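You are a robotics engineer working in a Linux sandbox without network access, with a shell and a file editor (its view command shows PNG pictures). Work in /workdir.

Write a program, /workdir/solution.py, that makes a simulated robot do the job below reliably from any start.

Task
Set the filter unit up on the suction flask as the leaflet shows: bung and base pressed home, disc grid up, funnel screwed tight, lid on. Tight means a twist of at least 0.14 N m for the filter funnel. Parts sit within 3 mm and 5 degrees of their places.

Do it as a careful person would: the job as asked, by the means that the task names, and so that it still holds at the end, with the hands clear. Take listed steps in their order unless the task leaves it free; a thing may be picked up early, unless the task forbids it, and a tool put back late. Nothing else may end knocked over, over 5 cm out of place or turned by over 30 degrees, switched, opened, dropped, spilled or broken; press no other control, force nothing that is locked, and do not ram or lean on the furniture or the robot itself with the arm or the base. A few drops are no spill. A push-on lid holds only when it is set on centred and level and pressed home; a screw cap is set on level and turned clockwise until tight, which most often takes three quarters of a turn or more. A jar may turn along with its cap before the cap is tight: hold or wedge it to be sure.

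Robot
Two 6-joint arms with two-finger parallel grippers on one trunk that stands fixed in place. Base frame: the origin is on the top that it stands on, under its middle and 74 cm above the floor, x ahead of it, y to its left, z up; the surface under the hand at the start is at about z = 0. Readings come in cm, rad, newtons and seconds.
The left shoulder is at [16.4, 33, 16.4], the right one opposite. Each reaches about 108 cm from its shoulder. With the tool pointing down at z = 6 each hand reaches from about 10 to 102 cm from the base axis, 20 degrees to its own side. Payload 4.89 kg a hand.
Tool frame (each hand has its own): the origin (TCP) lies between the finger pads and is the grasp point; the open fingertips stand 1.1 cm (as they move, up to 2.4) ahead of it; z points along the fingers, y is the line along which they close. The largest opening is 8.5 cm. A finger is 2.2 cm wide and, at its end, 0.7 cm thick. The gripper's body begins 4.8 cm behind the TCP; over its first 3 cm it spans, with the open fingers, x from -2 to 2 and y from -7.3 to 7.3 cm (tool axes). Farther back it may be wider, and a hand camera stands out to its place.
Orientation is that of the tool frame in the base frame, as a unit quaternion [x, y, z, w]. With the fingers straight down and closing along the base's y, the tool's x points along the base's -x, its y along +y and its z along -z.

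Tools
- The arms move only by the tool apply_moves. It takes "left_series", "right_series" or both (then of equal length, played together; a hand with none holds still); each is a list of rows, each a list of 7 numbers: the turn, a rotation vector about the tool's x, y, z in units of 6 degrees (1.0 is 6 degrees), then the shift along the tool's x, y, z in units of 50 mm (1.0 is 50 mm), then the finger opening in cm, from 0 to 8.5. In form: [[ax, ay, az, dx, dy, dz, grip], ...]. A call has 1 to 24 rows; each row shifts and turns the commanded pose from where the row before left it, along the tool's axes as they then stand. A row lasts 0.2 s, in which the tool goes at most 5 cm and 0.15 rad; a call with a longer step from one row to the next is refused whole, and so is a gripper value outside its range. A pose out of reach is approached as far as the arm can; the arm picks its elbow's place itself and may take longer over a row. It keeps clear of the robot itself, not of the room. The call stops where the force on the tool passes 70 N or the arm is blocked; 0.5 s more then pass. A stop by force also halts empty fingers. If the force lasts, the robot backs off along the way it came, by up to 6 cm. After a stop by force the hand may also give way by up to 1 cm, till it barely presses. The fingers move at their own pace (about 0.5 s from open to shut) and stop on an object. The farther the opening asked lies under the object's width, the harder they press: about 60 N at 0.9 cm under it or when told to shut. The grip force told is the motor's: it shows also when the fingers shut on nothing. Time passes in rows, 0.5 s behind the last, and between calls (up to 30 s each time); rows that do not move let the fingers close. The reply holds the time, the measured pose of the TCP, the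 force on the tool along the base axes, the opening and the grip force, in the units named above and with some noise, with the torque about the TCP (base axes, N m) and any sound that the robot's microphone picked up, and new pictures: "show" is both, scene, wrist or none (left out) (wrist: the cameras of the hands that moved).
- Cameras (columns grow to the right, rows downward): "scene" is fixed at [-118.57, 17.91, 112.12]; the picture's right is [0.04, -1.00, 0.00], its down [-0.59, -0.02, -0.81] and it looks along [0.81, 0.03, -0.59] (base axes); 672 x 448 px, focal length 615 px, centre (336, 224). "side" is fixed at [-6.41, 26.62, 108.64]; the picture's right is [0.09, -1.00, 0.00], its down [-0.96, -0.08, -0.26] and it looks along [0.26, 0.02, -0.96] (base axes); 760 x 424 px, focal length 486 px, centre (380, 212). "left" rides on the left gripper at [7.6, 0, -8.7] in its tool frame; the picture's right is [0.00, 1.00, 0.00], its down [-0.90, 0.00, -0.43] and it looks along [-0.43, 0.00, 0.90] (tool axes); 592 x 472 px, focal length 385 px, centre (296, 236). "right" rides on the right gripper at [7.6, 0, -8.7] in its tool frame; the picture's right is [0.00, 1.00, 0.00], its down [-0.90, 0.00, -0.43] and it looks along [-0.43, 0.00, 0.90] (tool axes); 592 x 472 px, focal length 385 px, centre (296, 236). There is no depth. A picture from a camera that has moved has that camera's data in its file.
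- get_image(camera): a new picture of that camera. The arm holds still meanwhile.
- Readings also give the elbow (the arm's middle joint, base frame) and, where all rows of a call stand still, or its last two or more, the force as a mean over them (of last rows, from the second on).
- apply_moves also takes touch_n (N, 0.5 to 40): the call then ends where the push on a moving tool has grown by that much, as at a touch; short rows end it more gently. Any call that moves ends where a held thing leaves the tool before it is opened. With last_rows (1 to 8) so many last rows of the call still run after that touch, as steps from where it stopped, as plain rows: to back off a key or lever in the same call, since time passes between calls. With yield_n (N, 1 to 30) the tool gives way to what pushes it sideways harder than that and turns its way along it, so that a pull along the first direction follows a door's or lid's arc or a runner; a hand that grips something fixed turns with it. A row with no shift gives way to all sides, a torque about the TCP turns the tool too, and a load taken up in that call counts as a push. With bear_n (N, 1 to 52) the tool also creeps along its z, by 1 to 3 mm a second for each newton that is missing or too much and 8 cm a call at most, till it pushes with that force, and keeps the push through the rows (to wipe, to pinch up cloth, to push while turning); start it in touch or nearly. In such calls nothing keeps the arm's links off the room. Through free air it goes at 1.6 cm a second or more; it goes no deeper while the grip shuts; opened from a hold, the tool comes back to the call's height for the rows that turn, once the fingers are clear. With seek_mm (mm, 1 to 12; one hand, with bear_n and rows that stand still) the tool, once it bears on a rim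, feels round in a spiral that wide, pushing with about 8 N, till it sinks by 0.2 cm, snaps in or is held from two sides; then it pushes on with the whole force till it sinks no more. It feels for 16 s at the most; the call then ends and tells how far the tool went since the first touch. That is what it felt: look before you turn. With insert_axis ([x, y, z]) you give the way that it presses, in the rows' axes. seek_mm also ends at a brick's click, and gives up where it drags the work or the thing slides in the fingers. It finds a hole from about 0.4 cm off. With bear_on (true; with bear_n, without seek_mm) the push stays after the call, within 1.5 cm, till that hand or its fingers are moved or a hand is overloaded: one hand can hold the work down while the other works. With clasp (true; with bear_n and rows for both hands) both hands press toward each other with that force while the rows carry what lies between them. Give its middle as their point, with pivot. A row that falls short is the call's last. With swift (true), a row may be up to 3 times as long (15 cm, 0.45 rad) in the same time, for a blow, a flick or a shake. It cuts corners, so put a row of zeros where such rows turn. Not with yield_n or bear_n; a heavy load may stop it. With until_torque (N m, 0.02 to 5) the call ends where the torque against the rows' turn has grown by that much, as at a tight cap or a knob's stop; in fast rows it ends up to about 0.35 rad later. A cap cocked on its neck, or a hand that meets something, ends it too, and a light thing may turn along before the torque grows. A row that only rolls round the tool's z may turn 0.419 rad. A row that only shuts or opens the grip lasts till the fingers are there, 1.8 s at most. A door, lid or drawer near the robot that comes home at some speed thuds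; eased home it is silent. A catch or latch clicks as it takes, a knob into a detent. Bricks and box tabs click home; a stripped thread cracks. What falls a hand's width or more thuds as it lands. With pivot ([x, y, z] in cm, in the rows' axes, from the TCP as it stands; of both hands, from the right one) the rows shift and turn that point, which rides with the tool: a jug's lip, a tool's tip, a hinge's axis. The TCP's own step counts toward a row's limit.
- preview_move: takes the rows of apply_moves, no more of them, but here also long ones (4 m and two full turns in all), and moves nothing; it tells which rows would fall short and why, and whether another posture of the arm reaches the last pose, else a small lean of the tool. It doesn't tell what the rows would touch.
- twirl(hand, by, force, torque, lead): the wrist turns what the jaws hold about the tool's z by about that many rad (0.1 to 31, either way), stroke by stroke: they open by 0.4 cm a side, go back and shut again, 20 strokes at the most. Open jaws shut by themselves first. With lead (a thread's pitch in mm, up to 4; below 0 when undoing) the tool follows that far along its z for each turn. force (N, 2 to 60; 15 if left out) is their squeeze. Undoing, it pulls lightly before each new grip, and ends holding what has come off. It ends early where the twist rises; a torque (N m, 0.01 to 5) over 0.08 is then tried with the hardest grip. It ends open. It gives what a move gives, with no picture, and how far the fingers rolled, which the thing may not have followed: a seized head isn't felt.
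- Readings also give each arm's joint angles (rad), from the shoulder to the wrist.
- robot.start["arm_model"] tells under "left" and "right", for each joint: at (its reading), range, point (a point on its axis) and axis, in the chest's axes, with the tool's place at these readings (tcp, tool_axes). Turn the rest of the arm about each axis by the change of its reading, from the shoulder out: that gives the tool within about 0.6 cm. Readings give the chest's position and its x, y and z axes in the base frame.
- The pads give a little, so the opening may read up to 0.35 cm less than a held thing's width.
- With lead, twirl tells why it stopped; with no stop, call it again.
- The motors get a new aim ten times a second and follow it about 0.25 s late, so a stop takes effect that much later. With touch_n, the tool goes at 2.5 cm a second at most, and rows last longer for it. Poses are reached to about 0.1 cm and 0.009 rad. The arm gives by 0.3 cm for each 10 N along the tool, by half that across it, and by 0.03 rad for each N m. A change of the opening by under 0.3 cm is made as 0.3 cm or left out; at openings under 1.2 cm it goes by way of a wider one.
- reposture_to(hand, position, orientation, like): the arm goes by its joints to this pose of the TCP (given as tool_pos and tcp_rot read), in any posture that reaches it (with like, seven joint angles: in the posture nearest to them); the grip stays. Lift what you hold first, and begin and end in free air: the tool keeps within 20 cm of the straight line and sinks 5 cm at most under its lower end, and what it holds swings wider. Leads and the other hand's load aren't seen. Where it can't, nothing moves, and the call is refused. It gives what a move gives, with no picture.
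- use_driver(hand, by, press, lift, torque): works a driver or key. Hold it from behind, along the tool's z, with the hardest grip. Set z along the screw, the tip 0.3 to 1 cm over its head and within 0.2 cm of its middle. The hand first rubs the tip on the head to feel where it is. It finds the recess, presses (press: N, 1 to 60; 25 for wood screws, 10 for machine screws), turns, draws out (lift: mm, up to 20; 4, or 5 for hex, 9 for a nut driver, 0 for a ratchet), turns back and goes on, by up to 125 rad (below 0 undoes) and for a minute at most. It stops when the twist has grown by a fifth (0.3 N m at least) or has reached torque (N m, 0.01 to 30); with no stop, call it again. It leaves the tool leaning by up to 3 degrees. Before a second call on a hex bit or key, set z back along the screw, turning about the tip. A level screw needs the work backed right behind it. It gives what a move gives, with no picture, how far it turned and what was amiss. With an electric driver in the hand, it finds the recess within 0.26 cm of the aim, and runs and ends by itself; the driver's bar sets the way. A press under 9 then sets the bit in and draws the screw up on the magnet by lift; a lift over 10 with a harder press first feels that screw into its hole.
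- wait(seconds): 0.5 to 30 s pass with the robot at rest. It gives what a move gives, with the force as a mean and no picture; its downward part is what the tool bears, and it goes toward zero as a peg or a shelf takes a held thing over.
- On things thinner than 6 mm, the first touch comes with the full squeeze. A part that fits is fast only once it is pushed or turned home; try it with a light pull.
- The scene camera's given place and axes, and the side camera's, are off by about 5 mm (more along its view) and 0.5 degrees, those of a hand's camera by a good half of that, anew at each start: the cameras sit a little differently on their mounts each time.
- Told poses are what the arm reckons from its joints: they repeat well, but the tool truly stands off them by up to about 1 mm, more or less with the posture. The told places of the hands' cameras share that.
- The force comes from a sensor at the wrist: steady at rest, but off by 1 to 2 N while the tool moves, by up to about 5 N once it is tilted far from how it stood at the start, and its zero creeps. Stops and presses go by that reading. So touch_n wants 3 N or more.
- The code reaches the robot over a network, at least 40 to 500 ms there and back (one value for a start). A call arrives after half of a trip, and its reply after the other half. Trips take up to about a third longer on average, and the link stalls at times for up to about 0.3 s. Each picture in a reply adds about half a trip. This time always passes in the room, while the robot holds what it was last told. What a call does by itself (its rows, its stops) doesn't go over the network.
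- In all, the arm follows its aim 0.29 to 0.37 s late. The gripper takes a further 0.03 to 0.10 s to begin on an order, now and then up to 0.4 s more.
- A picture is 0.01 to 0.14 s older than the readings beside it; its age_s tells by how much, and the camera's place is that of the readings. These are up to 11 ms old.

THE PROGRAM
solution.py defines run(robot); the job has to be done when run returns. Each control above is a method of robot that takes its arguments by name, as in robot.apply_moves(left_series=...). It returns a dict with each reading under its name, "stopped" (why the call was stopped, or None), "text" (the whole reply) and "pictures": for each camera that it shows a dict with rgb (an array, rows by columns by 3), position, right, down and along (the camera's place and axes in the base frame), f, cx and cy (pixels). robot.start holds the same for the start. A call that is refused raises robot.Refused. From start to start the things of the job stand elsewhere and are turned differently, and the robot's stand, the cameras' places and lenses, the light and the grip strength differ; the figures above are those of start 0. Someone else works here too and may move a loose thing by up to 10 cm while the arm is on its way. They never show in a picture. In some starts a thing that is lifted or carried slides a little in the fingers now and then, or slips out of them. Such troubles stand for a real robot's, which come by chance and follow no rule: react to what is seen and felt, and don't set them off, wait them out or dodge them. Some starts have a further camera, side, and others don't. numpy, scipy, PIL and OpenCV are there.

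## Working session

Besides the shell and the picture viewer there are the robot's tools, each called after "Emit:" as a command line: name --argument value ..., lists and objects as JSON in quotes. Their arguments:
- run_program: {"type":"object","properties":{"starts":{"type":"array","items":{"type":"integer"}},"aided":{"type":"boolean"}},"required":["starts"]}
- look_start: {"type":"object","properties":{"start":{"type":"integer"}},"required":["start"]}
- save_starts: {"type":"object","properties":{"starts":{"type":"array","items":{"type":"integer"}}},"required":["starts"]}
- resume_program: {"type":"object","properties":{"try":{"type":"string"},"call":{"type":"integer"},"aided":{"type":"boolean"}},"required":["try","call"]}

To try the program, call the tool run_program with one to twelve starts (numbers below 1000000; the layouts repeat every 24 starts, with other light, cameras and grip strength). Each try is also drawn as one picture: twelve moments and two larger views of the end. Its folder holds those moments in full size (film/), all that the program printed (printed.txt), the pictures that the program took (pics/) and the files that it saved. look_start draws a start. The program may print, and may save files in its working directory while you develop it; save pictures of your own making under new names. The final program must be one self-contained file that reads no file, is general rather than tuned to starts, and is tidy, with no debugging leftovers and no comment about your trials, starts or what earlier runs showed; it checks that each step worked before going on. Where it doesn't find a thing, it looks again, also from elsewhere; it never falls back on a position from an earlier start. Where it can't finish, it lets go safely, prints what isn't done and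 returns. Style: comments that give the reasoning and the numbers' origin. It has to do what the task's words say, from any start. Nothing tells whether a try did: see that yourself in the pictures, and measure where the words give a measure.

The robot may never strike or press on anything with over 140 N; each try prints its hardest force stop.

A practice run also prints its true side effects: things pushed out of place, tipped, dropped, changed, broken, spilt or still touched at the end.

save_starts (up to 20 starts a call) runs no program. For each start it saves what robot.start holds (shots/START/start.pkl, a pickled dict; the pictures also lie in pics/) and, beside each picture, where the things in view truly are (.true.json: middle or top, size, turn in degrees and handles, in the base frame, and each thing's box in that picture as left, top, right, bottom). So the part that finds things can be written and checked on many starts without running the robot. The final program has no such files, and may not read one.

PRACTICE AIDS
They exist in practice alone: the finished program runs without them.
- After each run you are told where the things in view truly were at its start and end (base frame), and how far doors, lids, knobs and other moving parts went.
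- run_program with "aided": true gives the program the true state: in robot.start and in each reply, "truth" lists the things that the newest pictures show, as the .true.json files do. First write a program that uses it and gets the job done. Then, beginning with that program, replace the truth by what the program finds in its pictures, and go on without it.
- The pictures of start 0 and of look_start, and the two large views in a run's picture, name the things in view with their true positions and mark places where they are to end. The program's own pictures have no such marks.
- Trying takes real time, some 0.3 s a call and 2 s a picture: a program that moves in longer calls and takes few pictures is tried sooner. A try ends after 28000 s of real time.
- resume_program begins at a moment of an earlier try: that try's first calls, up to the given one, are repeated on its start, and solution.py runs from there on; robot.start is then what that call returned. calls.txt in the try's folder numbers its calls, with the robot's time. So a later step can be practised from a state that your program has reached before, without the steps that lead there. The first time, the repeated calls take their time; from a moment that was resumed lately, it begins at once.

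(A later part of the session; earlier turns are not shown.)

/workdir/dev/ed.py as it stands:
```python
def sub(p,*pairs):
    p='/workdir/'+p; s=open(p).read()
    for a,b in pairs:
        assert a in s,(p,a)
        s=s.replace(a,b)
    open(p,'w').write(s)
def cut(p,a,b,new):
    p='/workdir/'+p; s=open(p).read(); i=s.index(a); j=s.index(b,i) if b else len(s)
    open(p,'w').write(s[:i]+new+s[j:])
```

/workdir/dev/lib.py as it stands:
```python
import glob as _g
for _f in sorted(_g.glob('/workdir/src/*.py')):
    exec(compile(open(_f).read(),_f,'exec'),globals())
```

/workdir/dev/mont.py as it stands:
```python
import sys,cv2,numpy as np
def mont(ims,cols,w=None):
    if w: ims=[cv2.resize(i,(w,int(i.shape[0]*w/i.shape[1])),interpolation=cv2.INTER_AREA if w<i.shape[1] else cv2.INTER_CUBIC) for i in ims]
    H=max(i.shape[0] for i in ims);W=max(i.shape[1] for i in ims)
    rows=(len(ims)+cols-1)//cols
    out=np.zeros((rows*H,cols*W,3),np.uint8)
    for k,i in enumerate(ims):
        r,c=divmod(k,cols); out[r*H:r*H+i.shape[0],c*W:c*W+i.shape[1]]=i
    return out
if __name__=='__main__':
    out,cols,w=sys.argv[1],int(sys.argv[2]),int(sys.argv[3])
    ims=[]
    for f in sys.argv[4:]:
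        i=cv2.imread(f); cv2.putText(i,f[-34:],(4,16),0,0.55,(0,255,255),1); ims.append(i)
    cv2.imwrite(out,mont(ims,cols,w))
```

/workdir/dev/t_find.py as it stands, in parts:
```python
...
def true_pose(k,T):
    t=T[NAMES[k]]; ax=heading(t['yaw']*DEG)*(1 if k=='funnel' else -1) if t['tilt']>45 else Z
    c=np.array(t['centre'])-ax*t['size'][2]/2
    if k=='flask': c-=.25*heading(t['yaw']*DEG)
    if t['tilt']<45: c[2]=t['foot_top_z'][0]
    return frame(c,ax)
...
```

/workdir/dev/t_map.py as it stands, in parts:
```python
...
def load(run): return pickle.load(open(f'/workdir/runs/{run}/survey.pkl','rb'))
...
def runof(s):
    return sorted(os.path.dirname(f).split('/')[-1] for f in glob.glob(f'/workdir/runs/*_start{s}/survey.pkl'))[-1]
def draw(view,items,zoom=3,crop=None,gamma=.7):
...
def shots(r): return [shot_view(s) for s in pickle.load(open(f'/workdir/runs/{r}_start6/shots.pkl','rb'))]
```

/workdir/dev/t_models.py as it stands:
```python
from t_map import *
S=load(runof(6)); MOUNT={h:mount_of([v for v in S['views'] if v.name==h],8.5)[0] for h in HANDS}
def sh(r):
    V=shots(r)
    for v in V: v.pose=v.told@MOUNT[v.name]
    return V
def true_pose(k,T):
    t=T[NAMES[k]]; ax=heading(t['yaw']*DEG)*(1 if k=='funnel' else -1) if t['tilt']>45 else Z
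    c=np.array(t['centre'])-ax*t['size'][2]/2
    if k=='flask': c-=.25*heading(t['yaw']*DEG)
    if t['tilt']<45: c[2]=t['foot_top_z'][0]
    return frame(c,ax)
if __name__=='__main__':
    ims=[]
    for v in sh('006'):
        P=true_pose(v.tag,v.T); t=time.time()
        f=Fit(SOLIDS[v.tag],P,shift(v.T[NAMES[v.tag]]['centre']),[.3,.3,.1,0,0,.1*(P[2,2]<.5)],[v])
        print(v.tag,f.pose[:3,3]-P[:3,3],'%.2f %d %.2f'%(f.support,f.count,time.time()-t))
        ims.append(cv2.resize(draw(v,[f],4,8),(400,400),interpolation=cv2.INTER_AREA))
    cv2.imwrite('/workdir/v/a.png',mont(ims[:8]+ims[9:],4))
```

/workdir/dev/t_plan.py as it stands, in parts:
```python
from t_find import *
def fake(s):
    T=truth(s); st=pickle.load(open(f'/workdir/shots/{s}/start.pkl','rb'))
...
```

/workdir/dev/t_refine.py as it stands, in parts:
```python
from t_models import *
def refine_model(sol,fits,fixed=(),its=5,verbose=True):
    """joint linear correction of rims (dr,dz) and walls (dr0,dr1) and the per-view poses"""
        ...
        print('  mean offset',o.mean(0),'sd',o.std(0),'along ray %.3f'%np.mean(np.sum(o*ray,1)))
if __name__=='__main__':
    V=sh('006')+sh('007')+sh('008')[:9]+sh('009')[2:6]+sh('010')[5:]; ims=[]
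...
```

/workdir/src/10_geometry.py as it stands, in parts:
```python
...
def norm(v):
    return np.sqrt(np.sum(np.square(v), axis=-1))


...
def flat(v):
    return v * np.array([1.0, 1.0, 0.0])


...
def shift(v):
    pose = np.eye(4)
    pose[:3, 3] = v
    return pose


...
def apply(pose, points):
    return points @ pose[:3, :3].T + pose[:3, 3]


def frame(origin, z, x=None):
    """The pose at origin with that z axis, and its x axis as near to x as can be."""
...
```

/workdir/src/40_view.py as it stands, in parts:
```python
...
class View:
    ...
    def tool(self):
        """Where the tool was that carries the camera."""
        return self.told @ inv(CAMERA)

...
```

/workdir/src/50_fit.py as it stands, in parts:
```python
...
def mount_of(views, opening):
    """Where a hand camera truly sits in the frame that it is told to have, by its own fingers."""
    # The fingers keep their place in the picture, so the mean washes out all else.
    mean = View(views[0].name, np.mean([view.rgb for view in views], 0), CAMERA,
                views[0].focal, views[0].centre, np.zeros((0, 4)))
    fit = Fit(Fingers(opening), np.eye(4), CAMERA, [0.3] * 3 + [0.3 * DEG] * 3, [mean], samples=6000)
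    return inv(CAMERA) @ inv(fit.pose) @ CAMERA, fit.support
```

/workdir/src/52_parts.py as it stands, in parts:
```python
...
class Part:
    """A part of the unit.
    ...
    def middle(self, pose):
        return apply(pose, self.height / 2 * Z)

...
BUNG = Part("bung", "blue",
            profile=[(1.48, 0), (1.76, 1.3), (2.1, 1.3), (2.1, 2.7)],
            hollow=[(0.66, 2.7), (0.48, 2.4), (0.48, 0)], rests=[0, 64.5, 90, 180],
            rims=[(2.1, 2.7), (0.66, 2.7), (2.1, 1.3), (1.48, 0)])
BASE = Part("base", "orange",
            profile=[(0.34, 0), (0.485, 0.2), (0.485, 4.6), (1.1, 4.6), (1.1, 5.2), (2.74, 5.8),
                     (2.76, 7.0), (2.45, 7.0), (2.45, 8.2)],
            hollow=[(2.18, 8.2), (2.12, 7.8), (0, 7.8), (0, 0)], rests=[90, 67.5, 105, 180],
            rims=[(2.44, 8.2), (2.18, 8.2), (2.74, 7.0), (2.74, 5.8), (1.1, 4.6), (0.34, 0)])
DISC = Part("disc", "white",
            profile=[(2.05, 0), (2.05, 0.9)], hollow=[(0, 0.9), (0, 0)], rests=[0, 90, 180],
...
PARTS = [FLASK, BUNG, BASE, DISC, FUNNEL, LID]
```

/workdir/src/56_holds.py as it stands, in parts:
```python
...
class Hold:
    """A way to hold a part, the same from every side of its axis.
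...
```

View /workdir/v/a.png

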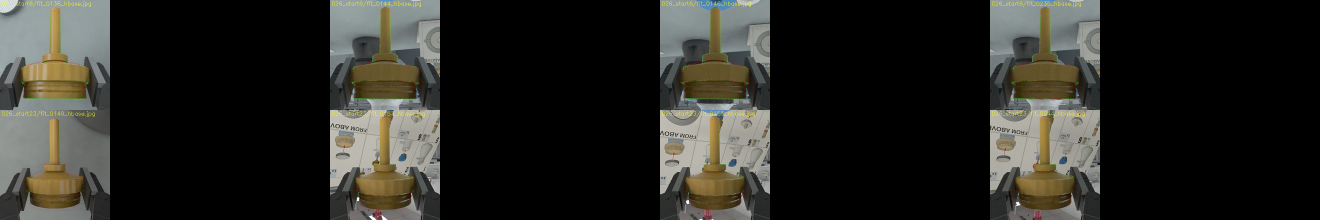

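```bash
cd /workdir/dev; cat > t_b.py <<'E'
from t_map import *
ims=[]
for f,l in(('026_start6/fit_0138',45),('026_start23/fit_0149',60)):
    P,V=pickle.load(open(f'/workdir/runs/{f}_hbase.pkl','rb')); v=V[0]; v.held=[]
    h=Hold(5.5,6.4,1.3,0,l*DEG); f=Fit(BASE.solid,v.tool@inv(h.tool),frame(apply(v.tool,h.contact),apply(v.tool,h.contact)-v.eye,v.tool[:3,1]),[.1,.1,.001,.001,.01,.01],[v]); print(f.offset*f.spread,v.focal,BASE.middle(f.pose))
    ims.append(cv2.resize(draw(v,[f],3,10),(800,800)))
cv2.imwrite('../v/a.png',mont(ims,2))
E
python3 t_b.py
```

```text
[ 0.    0.1  -0.    0.    0.    0.01] 385.4 [ 60.23 -33.14   5.69]
[-0.02 -0.05 -0.    0.    0.   -0.  ] 385.4 [ 20.68 -44.42   5.85]
```

View /workdir/v/a.png

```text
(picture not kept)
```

```bash
cd /workdir/dev; python3 - <<'E'
from ed import *
cut('src/52_parts.py','BASE = Part','DISC = Part','''BASE = Part("base", "orange",
            profile=[(0.34, 0), (0.485, 0.15), (0.485, 4.8), (1.1, 4.8), (1.1, 5.4), (0.9, 5.4), (2.75, 6.05),
                     (2.75, 7.15), (2.42, 7.15), (2.42, 8.2)],
            hollow=[(2.18, 8.2), (2.12, 7.8), (0, 7.8), (0, 0)], rests=[90, 67.5, 105, 180],
            rims=[(2.42, 8.2), (2.18, 8.2), (2.75, 7.15), (2.75, 6.05), (1.1, 5.4), (1.1, 4.8), (0.34, 0)])
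''')
s=open('t_refine.py').read()
s=s[:s.index("if __name__")].replace('from t_models import *','from t_find import *\nimport harness')
s+='''
def old_views():
    V=[]
    for r,sl in(('006',slice(None)),('007',slice(None)),('008',slice(0,9)),('009',slice(2,6)),('010',slice(5,None))): V+=shots(r)[sl]
    M={h:mount_of([v for v in load(runof(6))['views'] if v.name==h],8.5)[0] for h in HANDS}
    for v in V: v.pose=v.told@M[v.name]
    return V
def gather(part,runs,V):
    fits=[]; k=part.name
    for i,v in enumerate(V):
        t=v.T[NAMES[k]]
        if (t['tilt']>3 and i>12) or norm(t['centre']-v.eye)>30 or (k=='flask' and i in(6,7)): continue
        P=true_pose(k,v.T); others=[(o.bulk,true_pose(o.name,v.T)) for o in PARTS[1:] if o is not part]
        fits.append(Fit(part.solid,P,shift(t['centre']),[.15,.15,.1,.01,.01,.05*(P[2,2]<.5)],[v],others))
    for r in runs:
        for f in sorted(glob.glob(f'/workdir/runs/{r}/fit_*_[chi]{k}.pkl'))[:9]:
            P,W=pickle.load(open(f,'rb')); held='_h' in f[-14:]
            for v in W: v.held=[] if held else getattr(v,'held',[])
            others=[(BUNG.bulk,shift(flat(P[:3,3])+9.7*Z))] if part is BASE and not held else []
            fits.append(Fit(part.solid,P,shift(part.middle(P)),[.25 if held else .1]*3+[.02]*3,W,others,8000 if held else 1000))
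    return [f for f in fits if f.count>60 and f.support>.3]
if __name__=='__main__':
    V=old_views(); ims=[]
    for part,fixed in eval(sys.argv[1]).items():
        fits=gather(part,sys.argv[2:],V); print(part.name,len(fits),np.mean([f.support for f in fits])); refine_model(part.solid,fits,fixed,6)
        ims+=[cv2.resize(draw(f.views[0],[f],3,8),(500,500),interpolation=cv2.INTER_AREA) for f in sorted([f for f in fits if len(f.views)==1],key=lambda f:-f.count)[:12:2]]
    cv2.imwrite('/workdir/v/a.png',mont(ims,3))
'''
open('t_refine.py','w').write(s)
E
OMP_NUM_THREADS=1 python3 t_refine.py "{BASE:[1,13]}" 026_start6 026_start23
```

```text
base 31 0.7241684704316155
   [2.445 8.2  ] 1367 0.84 0.95
   [2.203 8.207] 972 0.81 0.93
   [2.745 7.098] 941 0.67 0.87
   [2.769 5.99 ] 1051 0.73 0.91
   [1.076 5.357] 305 0.53 0.92
   [1.108 4.785] 428 0.75 0.90
   [ 0.389 -0.   ] 154 0.53 0.79
   [0.492 0.15  0.497 4.8  ] 1206 0.95 0.96
   [1.111 4.8   1.097 5.4  ] 171 0.88 0.94
   [0.805 5.4   2.937 6.05 ] 449 0.63 0.96
   [2.805 6.05  2.775 7.15 ] 361 0.65 0.78
   [2.471 7.15  2.45  8.2  ] 349 0.84 0.94
  mean offset [ 0.02  0.05 -0.04] sd [0.16 0.17 0.11] along ray -0.113
```

View /workdir/v/a.png

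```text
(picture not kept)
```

```bash
cd /workdir; ls; wc -l src/*.py; cat solution.py; cat dev/harness.py
```

```text
dev
pics
runs
shots
solution.py
src
start0
v
  107 src/10_geometry.py
  171 src/20_arm.py
  190 src/30_plan.py
  223 src/40_view.py
  197 src/50_fit.py
   63 src/52_parts.py
  174 src/54_find.py
   61 src/56_holds.py
  110 src/60_rig.py
   98 src/70_survey.py
  197 src/80_place.py
  132 src/84_grasp.py
  309 src/90_job.py
 2032 total
import sys; sys.path.insert(0,'/workdir/dev')
import harness
def run(robot): harness.main(robot,setbacks=2)
# dev wrapper: logs, checkpoints, resume
import sys,os; sys.path.insert(0,'/workdir/dev')
from exp import *
import lib, traceback
from t_map import draw
from mont import mont
class Spy:
    def __init__(s,robot,n=0): s.r=robot; s.start=robot.start; s.Refused=robot.Refused; s.n=n; s.T={}; s.upd(robot.start)
    def upd(s,r): s.T.update({t['name']:t for t in r.get('truth',[])})
    def __getattr__(s,k):
        f=getattr(s.r,k)
        def g(**kw):
            s.n+=1; r=f(**kw); s.upd(r)
            if k!='get_image':
                h='left' if 'left_series' in kw else 'right'; opt={a:b for a,b in kw.items() if 'series' not in a}
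                extra=[l for l in r['text'].split('\n') if not l.startswith(('left_','right_','chest','time','left joints','right joints'))]
                rows=kw.get(h+'_series',[[0]*7])
                if opt or extra or not np.any(np.array(rows)[:,:6]): log(f"  {h[0]} {opt} n{len(rows)} g{rows[-1][6]:.1f}",r[h+'_tool_pos'],'F',r[h+'_force'],'M',r[h+'_moment'],'op',r[h+'_opening'],r[h+'_gripper_force'],[e.replace('the force on the tool changed by as much as was asked','TOUCH').split('; the commanded')[0].replace('stopped in row','st').replace(f' ({h} hand)','')[:130] for e in extra] or '')
            return r
        return g
spy=None; t0=time.time(); fitn=[0]
def log(*a):
    with open('log.txt','a') as f: print(f'[{spy.n} {time.time()-t0:.0f}s]',*a,file=f)
def true(part):
    t=spy.T.get(NAMES[part.name]); return f"TRUE {t['centre']} y{t['yaw']} t{t['tilt']} z{t['foot_top_z'][0]}" if t else ''
def say(part,P): return f"{part.middle(P)} tilt {angle(P[:3,2],Z)/DEG:.1f} z {P[2,3]:.2f}"
def short(a):
    if isinstance(a,Part): return a.name
    if isinstance(a,str): return a
    if isinstance(a,Way): return f"way({a.hand} {np.arctan2(-a.hold.tool[0,2],-a.hold.tool[2,2])/DEG:.0f} c{a.cost:.1f})"
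    return ''
def trace(cls,name):
    f=getattr(cls,name)
    def g(self,*a,**k):
        log(name,*[x for x in map(short,a) if x]); return f(self,*a,**k)
    setattr(cls,name,g)
lastfit=[]
def save_fit(tag,fit):
    pickle.dump((fit.pose,fit.views),open(f'fit_{spy.n:04d}_{tag}.pkl','wb'))
    try: cv2.imwrite(f'fit_{spy.n:04d}_{tag}.jpg',mont([cv2.resize(draw(v,[fit],2,30),(330,330)) for v in fit.views[-3:]],3))
    except Exception as e: log('nodraw',e)
def instrument():
    View.__getstate__=lambda s:{k:v for k,v in s.__dict__.items() if k not in('edges','colours')}
    Rig.__getstate__=lambda s:{k:({a:b for a,b in v.items() if a!='pictures'} if k=='readings' else v) for k,v in s.__dict__.items() if k!='robot'}
    fi=Fit.__init__
    def init(s,*a,**k): fi(s,*a,**k); lastfit[:]=lastfit[-3:]+[s]
    Fit.__init__=init
    for n in 'pick_up grip deliver lay_down set_on press_home screw_tight let_go recover'.split(): trace(Job,n)
    for n in 'search park lose'.split(): trace(Workplace,n)
    def after(cls,name,fn):
        f=getattr(cls,name)
        def g(self,*a,**k):
            r=None
            try: r=f(self,*a,**k); return r
            finally: fn(self,r,*a)
        setattr(cls,name,g)
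    def conf(s,r,part,views,*a):
        f=lastfit[-1]; log('confirm',part.name,r,len(views),'m%.2f s%.2f n%d'%(getattr(f,'merit',-1),f.support,f.count),say(part,f.pose),true(part)); save_fit('c'+part.name,f)
    after(Workplace,'confirm',conf)
    def insp(s,r,part,views,*a):
        f=lastfit[-1]; log('inspect',part.name,len(views),'s%.2f n%d'%(f.support,f.count),say(part,f.pose),true(part)); save_fit('i'+part.name,f)
    after(Job,'inspect',insp)
    def hold(s,r,view,*a):
        part,h=s.place.load[view.name]; f=min(lastfit[-3:],key=lambda f:norm((f.pose-view.tool@inv(h.tool)).ravel()))
        log('hold',part.name,['%.2f'%x.support for x in lastfit[-3:] if x.views[0] is view],f.count,f.offset*f.spread*[1,1,1,57,57,57],say(part,f.pose),true(part)); save_fit('h'+part.name,f)
    after(Job,'check_hold',hold)
    def lu(s,r,hand,part,height,aside=0.): log('    lineup',round(height,2),(s.held_pose(hand)[:3,3]-flat(s.seat_of(part))-aside-height*Z),aside)
    after(Job,'line_up',lu)
    after(Workplace,'spot',lambda s,r,part,views,*a:log('spot',part.name,r,len(views),say(part,s.poses[part]) if r else '',true(part)))
    sg=lib.sightings
    def sight(part,*a,**k):
        F=sg(part,*a,**k); log('  sightings',[(round(f.merit,2),*map(int,part.middle(f.pose)[:2]),int(angle(f.pose[:3,2],Z)/DEG)) for f in F[:3]]); return F
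    lib.sightings=sight
    def checkpoint(s,*a): pickle.dump(s,open(f'ck_{spy.n}.pkl','wb')); log('CHECKPOINT')
    m=Job.mount
    def mount(s,part):
        if part in s.place.stack: return
        if part.name==STOP[0]: checkpoint(s); raise SystemExit
        checkpoint(s)
        try: return m(s,part)
        except Exception as e:
            log('SETBACK',repr(e)); STOP[1]-=1
            if STOP[1]<0: print('too many',repr(e)); traceback.print_exc(file=open('log.txt','a')); raise SystemExit
            raise
    Job.mount=mount
STOP=[None,3]
def relink(job):
    N={p.name:p for p in PARTS}
    def fix(x):
        if isinstance(x,Part): return N[x.name]
        if type(x) is dict: return {fix(k):fix(v) for k,v in x.items()}
        if type(x) in(list,tuple,set): return type(x)(fix(v) for v in x)
        return x
    for o in job,job.place: o.__dict__.update(fix(o.__dict__))
def main(robot,resume=None,stop=None,setbacks=3):
    global spy,t0
    np.set_printoptions(legacy='1.25'); t0=time.time()
    STOP[:]=stop,setbacks
    if not hasattr(Job,'_i'): instrument(); Job._i=1
    try:
        if resume:
            spy=Spy(robot,resume[1]); job=pickle.load(open(f'/workdir/runs/{resume[0]}/ck_{resume[1]}.pkl','rb')); job.rig.robot=spy; relink(job)
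            Workplace.look_round=lambda s:None
        else: spy=Spy(robot); job=Job(spy)
        job.run()
    except SystemExit: pass
    print('stack',len(job.place.stack),'calls',spy.n,'real',round(time.time()-t0),'cpu',round(time.process_time()))
```

```bash
cd /workdir; cat src/10_geometry.py src/20_arm.py src/30_plan.py
```

```text
import collections
import copy
import functools
import itertools

import cv2
import numpy as np
from scipy import ndimage
from scipy.spatial.transform import Rotation

# ---------------------------------------------------------------------------
# Geometry. Lengths are in cm, angles in rad, poses are 4 x 4 matrices.
# ---------------------------------------------------------------------------

X, Y, Z = np.eye(3)
HANDS = ("left", "right")
OTHER = {"left": "right", "right": "left"}
DEG = np.pi / 180


class Setback(Exception):
    """A step did not work out; it may be tried again from a fresh look."""


def norm(v):
    return np.sqrt(np.sum(np.square(v), axis=-1))


def unit(v):
    return v / np.maximum(norm(v), 1e-9)[..., None]


def angle(a, b):
    return np.arccos(np.clip(np.sum(unit(a) * unit(b), axis=-1), -1, 1))


def flat(v):
    return v * np.array([1.0, 1.0, 0.0])


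def heading(a):
    return np.array([np.cos(a), np.sin(a), 0.0])


def circle(n):
    return np.arange(n) * 2 * np.pi / n


def shift(v):
    pose = np.eye(4)
    pose[:3, 3] = v
    return pose


def turn(rotvec):
    pose = np.eye(4)
    pose[:3, :3] = cv2.Rodrigues(np.asarray(rotvec, float))[0]
    return pose


def rotvec(pose):
    return Rotation.from_matrix(pose[..., :3, :3]).as_rotvec()


def inv(pose):
    return np.linalg.inv(pose)


def apply(pose, points):
    return points @ pose[:3, :3].T + pose[:3, 3]


def frame(origin, z, x=None):
    """The pose at origin with that z axis, and its x axis as near to x as can be."""
    z = unit(np.asarray(z, float))
    if x is None:
        x = Z if abs(z[2]) < 0.95 else X
    y = unit(np.cross(z, x))
    pose = shift(origin)
    pose[:3, :3] = np.c_[np.cross(y, z), y, z]
    return pose


def line(a, b, steps):
    """The poses that lead straight from a (left out) to b."""
    spin = rotvec(inv(a) @ b)
    return np.array([shift(t * (b[:3, 3] - a[:3, 3])) @ a @ turn(t * spin)
                     for t in np.arange(1, steps + 1) / steps])


def cylinder(a, b, radius):
    """An obstacle: middle, axis, half length, radius."""
    a, b = np.asarray(a, float), np.asarray(b, float)
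    return np.r_[(a + b) / 2, unit(b - a), norm(b - a) / 2, radius]


def distance_to_cylinders(points, cylinders):
    """Signed distance from each point to the nearest of the cylinders."""
    cylinders = np.asarray(cylinders, np.float32)
    middle, axis = cylinders[:, :3], cylinders[:, 3:6]
    p = points.reshape(-1, 3).T.astype(np.float32)
    along = axis @ p - np.sum(middle * axis, 1)[:, None]
    square = np.sum(p * p, 0) - 2 * middle @ p + np.sum(middle * middle, 1)[:, None]
    out = np.sqrt(np.maximum(square - along * along, 0)) - cylinders[:, 7:8]
    end = np.abs(along) - cylinders[:, 6:7]
    gap = np.where((out > 0) & (end > 0), np.sqrt(out * out + end * end), np.maximum(out, end))
    return gap.min(0).reshape(points.shape[:-1])
# ---------------------------------------------------------------------------
# The arms. Link lengths and joint ranges are those of robot.start["arm_model"].
# The formulas are the right arm's; the left arm is its mirror image.
# ---------------------------------------------------------------------------

SHOULDER = np.array([6.0, -42.0, 16.4])     # where the first two joint axes meet
UPPER_ARM, FOREARM, WRIST_LINK, TOOL_LINK = 42.5, 39.2, 10.0, 24.2
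UPPER_SIDE, FORE_SIDE, WRIST_SIDE = 13.8, 0.7, 13.4     # offsets along the shoulder axis
JOINT_LOW = np.array([-2.967, -1.658, 0.035, -1.152, -2.967, -3.054])
JOINT_HIGH = np.array([2.967, 1.955, 2.862, 4.765, 2.967, 3.054])
# Plans keep off the joints' ends, and off the stretched elbow and wrist,
# where a small step of the tool needs a large one of the joints.
PLAN_LOW = np.maximum(JOINT_LOW + 0.05, [-9, -9, 0.3, -9, 0.25, -9])
PLAN_HIGH = JOINT_HIGH - [0.05, 0.05, 0.04, 0.05, 0.1, 0.05]
MIRROR = {"right": np.array([1.0, 1.0, 1.0, 1.0]), "left": np.array([1.0, -1.0, 1.0, 1.0])}
# About how many cm the arm's outline moves for one rad of each joint.
LEVER = np.array([70.0, 70.0, 55.0, 30.0, 27.0, 12.0])
WIDE_OPEN = 8.5

# The robot's fixed members, as its cameras show them: the mast's foot, plate
# and leaning pole, and each arm's foot and column.
MAST = [cylinder([0, 0, 0], [0, 0, 9], 5.8),
        cylinder([4, 0, 8], [4, 0, 11], 4.5),
        cylinder([-3, 0, 8], [-3, 0, 11], 4.2),
        cylinder([-8, 0, 8], [-8, 0, 12], 4.4),
        cylinder([0, 0, 10], [-30, 0, 130], 3.4)]
COLUMN = {hand: [cylinder([6, y, 0], [6, y, 4], 7.6),
                 cylinder([6, y, 4], [6, y, 8], 7.0),
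                 cylinder([6, y, 8], [6, y, 23.3], 6.1)]
          for hand, y in (("left", 42), ("right", -42))}


def mirrored(hand, poses):
    return poses * MIRROR[hand][:, None] * MIRROR[hand]


def shoulder_of(hand):
    return SHOULDER * MIRROR[hand][:3]


def links(hand, joints):
    """For each row of joints: the shoulder's place and the links' directions.

    In order: shoulder, shoulder axis, upper arm, across the upper arm,
    forearm, wrist link, and the tool's x, y and z. Any point of the arm is a
    weighted sum of these nine vectors.
    """
    q = np.atleast_2d(joints)[:, :, None]
    out = np.cos(q[:, 0]) * X + np.sin(q[:, 0]) * Y
    side = np.cos(q[:, 0]) * Y - np.sin(q[:, 0]) * X

    def leaning(a):
        return np.sin(a) * out + np.cos(a) * Z

    pitch = q[:, 1] + q[:, 2] - q[:, 3]
    wrist, down = leaning(pitch + np.pi / 2), leaning(pitch + np.pi)
    z = down * np.sin(q[:, 4]) + side * np.cos(q[:, 4])
    across = down * np.cos(q[:, 4]) - side * np.sin(q[:, 4])
    x = -wrist * np.cos(q[:, 5]) - across * np.sin(q[:, 5])
    y = (wrist * np.sin(q[:, 5]) - across * np.cos(q[:, 5])) * MIRROR[hand][1]
    return np.stack([SHOULDER + 0 * out, side, leaning(q[:, 1]), leaning(q[:, 1] + np.pi / 2),
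                     leaning(q[:, 1] + q[:, 2]), wrist, x, y, z], 1) * MIRROR[hand][:3]


def on_tool(x, y, z):
    """The weights for links() of a point of the tool frame."""
    return [1, WRIST_SIDE, UPPER_ARM, 0, FOREARM, WRIST_LINK, x, y, TOOL_LINK + z]


def tool_poses(hand, joints):
    vectors = links(hand, joints)
    poses = np.tile(np.eye(4), (len(vectors), 1, 1))
    poses[:, :3, :3] = vectors[:, 6:].transpose(0, 2, 1)
    poses[:, :3, 3] = np.array(on_tool(0, 0, 0)) @ vectors
    return poses


def joints_for(hand, poses):
    """Joints for the tool poses, with the elbow up and the wrist unflipped; NaN out of reach."""
    shape = np.shape(poses)[:-2]
    poses = mirrored(hand, np.reshape(poses, (-1, 4, 4)))
    x, z = poses[:, :3, 0], poses[:, :3, 2]
    centre = poses[:, :3, 3] - TOOL_LINK * z - SHOULDER
    with np.errstate(invalid="ignore", divide="ignore"):
        pan = np.arctan2(centre[:, 1], centre[:, 0]) - np.arcsin(WRIST_SIDE / norm(centre[:, :2]))
        out = np.c_[np.cos(pan), np.sin(pan), 0 * pan]
        side = np.cross(Z, out)
        wrist = unit(np.cross(z, side))
        end = centre - WRIST_LINK * wrist
        far, high = np.sum(end * out, 1), end[:, 2]
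        elbow = np.arccos((far ** 2 + high ** 2 - UPPER_ARM ** 2 - FOREARM ** 2)
                          / (2 * UPPER_ARM * FOREARM))
        lift = np.arctan2(far, high) - np.arctan2(FOREARM * np.sin(elbow),
                                                  UPPER_ARM + FOREARM * np.cos(elbow))
        pitch = np.arctan2(-wrist[:, 2], np.sum(wrist * out, 1))
        nod = (lift + elbow - pitch - JOINT_LOW[3]) % (2 * np.pi) + JOINT_LOW[3]
        roll = np.arctan2(-np.sum(x * np.cross(z, wrist), 1), -np.sum(x * wrist, 1))
        q = np.c_[pan, lift, elbow, nod, angle(z, side), roll]
        q[~np.all((q >= PLAN_LOW) & (q <= PLAN_HIGH), 1)] = np.nan
    return q.reshape(shape + (6,))


def fingertip(opening):
    """How far the tips stand ahead of the TCP: 1.1 cm open, 2.4 shut, on links of 5.7 cm."""
    return np.sqrt(5.7 ** 2 - (opening / 2 - 0.55) ** 2) - 3.24


def arm_balls():
    """Balls that cover the links, as the cameras show them: weights for links(), and radius."""
    balls = [[1, s, 0, 0, 0, 0, 0, 0, 0, 6.2] for s in (5, 8, 11, 14)]
    balls += [[1, 18.6, 3.8 * np.cos(a), 3.8 * np.sin(a), 0, 0, 0, 0, 0, 2.7] for a in circle(8)]
    first_of_upper_arm = len(balls)
    balls += [[1, UPPER_SIDE, u, 0, 0, 0, 0, 0, 0, 5.0 if 10 < u < 33 else 6.1]
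              for u in np.linspace(0, UPPER_ARM, 11)[1:-1]]
    balls += [[1, s, UPPER_ARM, 0, 0, 0, 0, 0, 0, r]
              for s, r in ((15.5, 7), (11, 6.3), (7, 6.3), (2.5, 6))]
    balls += [[1, FORE_SIDE, UPPER_ARM, 0, f, 0, 0, 0, 0, 5.2 if f < 9 else 4.4]
              for f in np.linspace(0, FOREARM, 11)[1:-1]]
    first_of_wrist = len(balls)
    balls += [[1, s, UPPER_ARM, 0, FOREARM, 0, 0, 0, 0, 4.5] for s in (-1.8, 2, 6, 10)]
    balls += [[1, WRIST_SIDE, UPPER_ARM, 0, FOREARM, w, 0, 0, 0, 4.5] for w in (-2, 2, 6)]
    balls += [on_tool(0, 0, z) + [4.3] for z in (-26, -23, -19.5, -16, -12.5)]
    return np.array(balls), first_of_upper_arm, first_of_wrist


ARM_BALLS, FIRST_OF_UPPER_ARM, FIRST_OF_WRIST = arm_balls()
# The hand camera, its bracket, and the box on the gripper's other side.
CAMERA_BALLS = np.array([[8.2, 0, -9.9, 2.3], [5, 0, -11.5, 1.6],
                         [-4.5, 0, -9.5, 2.2], [-4.5, 0, -11, 2.2]])


def gripper_balls(opening):
    """Balls (x, y, z, radius) in the tool frame that cover the palm, knuckles and fingers."""
    half, tip = opening / 2, fingertip(opening)
    balls = [[0, 0, -7.4, 2.7]]
    for s in (-1, 1):
        balls += [[0, s * 2.8, -8.3, 2.4],
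                  [0, s * (5.3 + 0.2 * half), -6.2 - 0.5 * half, 2.1],
                  [0, s * (3.7 + 0.6 * half), tip - 6.8, 2.1]]
        for x in (-1, 1):
            balls += [[0.9 * x, s * (half + 2.2), tip - 4.8, 1.3],
                      [0.9 * x, s * (half + 0.8), tip - 4.5, 1.1],
                      [0.85 * x, s * (half + 0.33), tip - 0.3, 0.38]]
            balls += [[0.5 * x, s * (half + 0.7), tip - back, 0.75] for back in (1.2, 2.2, 3.2)]
    return np.array(balls)


def robot_balls(hand, joints, on_the_tool):
    """Centres (rows of joints, balls, 3) and radii of the arm's balls and of those on its tool."""
    riding = np.tile(on_tool(0, 0, 0) + [0], (len(on_the_tool), 1))
    riding[:, 6:] += on_the_tool
    balls = np.vstack([ARM_BALLS, riding])
    return balls[:, :9] @ links(hand, joints), balls[:, 9]


def arm_cylinders(hand, joints):
    """An arm at rest, as an obstacle to the other one: its links with 1 cm to spare."""
    shoulder, side, upper, _, fore, wrist, x, _, z = links(hand, joints)[0]
    elbow = shoulder + UPPER_ARM * upper
    end = elbow + FOREARM * fore
    knee = end + WRIST_SIDE * side
    tcp = knee + WRIST_LINK * wrist + TOOL_LINK * z
    return [cylinder(shoulder, shoulder + 21.8 * side, 7.2),
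            cylinder(shoulder + UPPER_SIDE * side, elbow + UPPER_SIDE * side, 6.6),
            cylinder(elbow - 5 * side, elbow + 22 * side, 7.2),
            cylinder(elbow + FORE_SIDE * side, end + FORE_SIDE * side, 5.6),
            cylinder(end - 7 * side, knee, 5.2),
            cylinder(knee - 7 * wrist, knee + WRIST_LINK * wrist, 5.2),
            cylinder(tcp - 31 * z, tcp - 8 * z, 5.2),
            cylinder(tcp - 10 * z - 7 * x, tcp - 10 * z + 11 * x, 3.4),
            cylinder(tcp - 5 * z - 3 * x, tcp - 5 * z + 3 * x, 9.0)]
# ---------------------------------------------------------------------------
# Keeping clear of the room, and finding ways through it.
# ---------------------------------------------------------------------------

GRID_LOW = np.array([-50.0, -125.0, 0.0])   # the map has 1 cm cells and covers both arms' reach
GRID_SIZE = np.array([175, 250, 50])


def cells(points):
    """The map's indices of points, given with two coordinates or with three."""
    n = points.shape[-1]
    index = np.clip(np.rint(points - GRID_LOW[:n]).astype(int), 0, GRID_SIZE[:n] - 1)
    return tuple(np.moveaxis(index, -1, 0))


def distance_field(heights):
    """The distance of every cell from what a height map holds."""
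    solid = (np.arange(GRID_SIZE[2]) <= heights[:, :, None]) & (heights[:, :, None] > 0)
    if not solid.any():
        return np.full(GRID_SIZE, 99.0, np.float32)
    field = ndimage.distance_transform_edt(~solid).astype(np.float32)
    field[:, :, -1] = 99.0      # points above the map are looked up in its top layer
    return field


class Space:
    """Where one arm may be, with a given finger opening and load, while the other stands still."""

    def __init__(self, hand, other_joints, obstacles, field, opening, load=()):
        self.hand, self.field = hand, field
        self.obstacles = np.array(MAST + COLUMN[OTHER[hand]] + obstacles
                                  + arm_cylinders(OTHER[hand], other_joints))
        gripper = gripper_balls(opening)
        self.on_the_tool = np.vstack([gripper, CAMERA_BALLS, np.reshape(load, (-1, 4))])
        radii = np.r_[ARM_BALLS[:, -1], self.on_the_tool[:, -1]]
        # Fingertips must come close to things; the big links have no need to.
        self.keep_off = radii + np.minimum(0.7, 0.18 * radii)
        # The controller won't bring a link within about 2 cm of the robot itself.
        self.keep_off_self = radii + np.repeat(
            [2.4, 2.0, 0.4], [len(ARM_BALLS), len(gripper), len(self.on_the_tool) - len(gripper)])

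    def gaps(self, joints):
        """The centres of the balls, and what room each has beyond its safety margin."""
        centres = robot_balls(self.hand, joints, self.on_the_tool)[0]
        gap = np.minimum(centres[..., 2], distance_to_cylinders(centres, self.obstacles))
        # The map is good to about one cell.
        gap = np.minimum(gap, self.field[cells(centres)] - 0.8) - self.keep_off
        # The wrist and the hand can also meet the arm that carries them.
        shoulder, side, upper, _, fore = links(self.hand, joints).transpose(1, 0, 2)[:5]
        elbow = shoulder + UPPER_ARM * upper + FORE_SIDE * side
        wrist, hand = slice(FIRST_OF_WRIST, None), slice(len(ARM_BALLS), None)
        own = np.full_like(gap, 99.0)
        own[:, wrist] = distance_to_cylinders(centres[:, wrist], COLUMN[self.hand])
        for which, start, axis, length, radius in (
                (wrist, shoulder, side, 16.5, 6.6),
                (wrist, shoulder + UPPER_SIDE * side, upper, UPPER_ARM, 5.6),
                (hand, elbow, fore, FOREARM, 4.4),
                (hand, elbow + FOREARM * fore - 2 * side, side, 15.0, 3.8)):
            offset = centres[:, which] - start[:, None]
            along = np.clip(offset @ axis[:, :, None], 0, length)
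            own[:, which] = np.minimum(own[:, which], norm(offset - along * axis[:, None]) - radius)
        return centres, np.minimum(gap, own - self.keep_off_self)

    def clearance(self, joints):
        """The least room left, for joints of any leading shape; -9 where they are NaN."""
        rows = np.reshape(joints, (-1, 6))
        result = np.full(len(rows), -9.0)
        valid = np.flatnonzero(~np.isnan(rows[:, 0]))
        for k in range(0, len(valid), 100):
            result[valid[k:k + 100]] = self.gaps(rows[valid[k:k + 100]])[1].min(1)
        return result.reshape(np.shape(joints)[:-1])

    def rate(self, sequences):
        """Joints and least clearance of each run of tool poses; -9 where it can't be followed."""
        joints = joints_for(self.hand, np.asarray(sequences))
        # A step of more than 2 rad means that a joint would have to pass its end.
        whole = ~np.isnan(joints).any((1, 2)) & ~(np.abs(np.diff(joints, axis=1)) > 2).any((1, 2))
        room = np.full(len(joints), -9.0)
        room[whole] = self.clearance(joints[whole]).min(1, initial=99.0)
        return joints, room


def between(a, b, spacing):
    """Joints from a (left out) to b, the arm's outline moving by about spacing cm a step."""
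    steps = int(norm((b - a) * LEVER) / spacing) + 1
    return a + np.outer(np.arange(1, steps + 1) / steps, b - a)


class Route:
    """A search for a way between two postures, as corners with straight joint moves between."""

    def __init__(self, space, start, goal, berth):
        self.space, self.start, self.goal = space, start, goal
        self.ends, self.end_gaps = space.gaps(np.array([start, goal]))
        self.berth = np.full(self.ends.shape[1], berth)
        self.berth[:FIRST_OF_UPPER_ARM + 2] = 0.0       # the shoulder has no way round anything
        self.random = np.random.default_rng(0)

    def allowed(self, joints):
        """Each ball keeps the whole berth, except near where it begins and ends."""
        centres, gaps = self.space.gaps(joints)
        away = norm(centres[:, None] - self.ends)
        need = np.minimum(self.berth, np.min(self.end_gaps - 0.1 + 0.2 * away, axis=1))
        return bool(np.all(gaps >= need))

    def free(self, a, b):
        steps = between(a, b, 1.5)
        return self.allowed(steps[::-6]) and self.allowed(steps)

    def drawn_back(self, joints, back, up):
        pose = tool_poses(self.space.hand, joints)[0]
        return joints_for(self.space.hand, shift(up * Z) @ pose @ shift(-back * Z))

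    def over_the_top(self):
        """Straight, or else up, across and down, as low as will do."""
        if self.free(self.start, self.goal):
            return [self.start, self.goal]
        exits = []
        for end in (self.start, self.goal):
            options = [(back + up, self.drawn_back(end, back, up))
                       for back, up in ((0, 4), (5, 0), (0, 9), (5, 9), (0, 16), (0, 24), (0, 34))]
            exits.append([(0, end)] + [(cost, q) for cost, q in options
                                       if not np.isnan(q[0]) and self.free(end, q)])
        for (_, a), (_, b) in sorted(itertools.product(*exits), key=lambda p: p[0][0] + p[1][0]):
            if self.free(a, b):
                return [self.start, a, b, self.goal]
        return None

    def sample(self):
        if self.random.random() < 0.25:
            return self.random.uniform(PLAN_LOW, PLAN_HIGH)
        middle = self.start + self.random.random(6) * (self.goal - self.start)
        return np.clip(middle + self.random.normal(0, 0.5, 6), PLAN_LOW, PLAN_HIGH)

    def grow(self, tree, target):
        """Extends a tree toward target as far as is free. Gives the node where it got to."""
        nodes, parents = tree
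        last = int(np.argmin(norm((np.array(nodes) - target) * LEVER)))
        for step in between(nodes[last], target, 10.0):
            if not self.allowed(between(nodes[last], step, 1.5)):
                break
            nodes.append(step)
            parents.append(last)
            last = len(nodes) - 1
        return last

    def by_trees(self, rounds):
        """Two random trees, grown toward each other (RRT-Connect)."""
        trees = [([self.start], [-1]), ([self.goal], [-1])]
        for k in range(rounds):
            first, second = k % 2, 1 - k % 2
            tips = {first: self.grow(trees[first], self.sample())}
            meeting = trees[first][0][tips[first]]
            tips[second] = self.grow(trees[second], meeting)
            if np.allclose(trees[second][0][tips[second]], meeting):
                halves = [[], []]
                for side, node in tips.items():
                    while node >= 0:
                        halves[side].append(trees[side][0][node])
                        node = trees[side][1][node]
                return halves[0][::-1] + halves[1][1:]
        return None

    def shortened(self, corners):
        kept, at = [corners[0]], 0
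        while at < len(corners) - 1:
            at = next(k for k in range(len(corners) - 1, at, -1)
                      if k == at + 1 or self.free(corners[at], corners[k]))
            kept.append(corners[at])
        return kept

    def find(self, rounds):
        corners = self.over_the_top()
        if corners is None:
            corners = self.by_trees(rounds)
            if corners is None:
                return None
            # Cutting from either end in turn takes most of the random detours out.
            for _ in range(2):
                corners = self.shortened(corners)[::-1]
                corners = [corners[0]] + [q for a, b in zip(corners, corners[1:])
                                          for q in between(a, b, 12.0)]
        return self.shortened(corners)


def find_route(space, start, goal):
    """A way with a berth of 2.5 cm, or failing that with a smaller one; None if there is none."""
    routes = (Route(space, start, goal, berth).find(rounds)
              for berth, rounds in ((2.5, 200), (1.0, 400), (0.2, 400)))
    return next(filter(None, routes), None)
```

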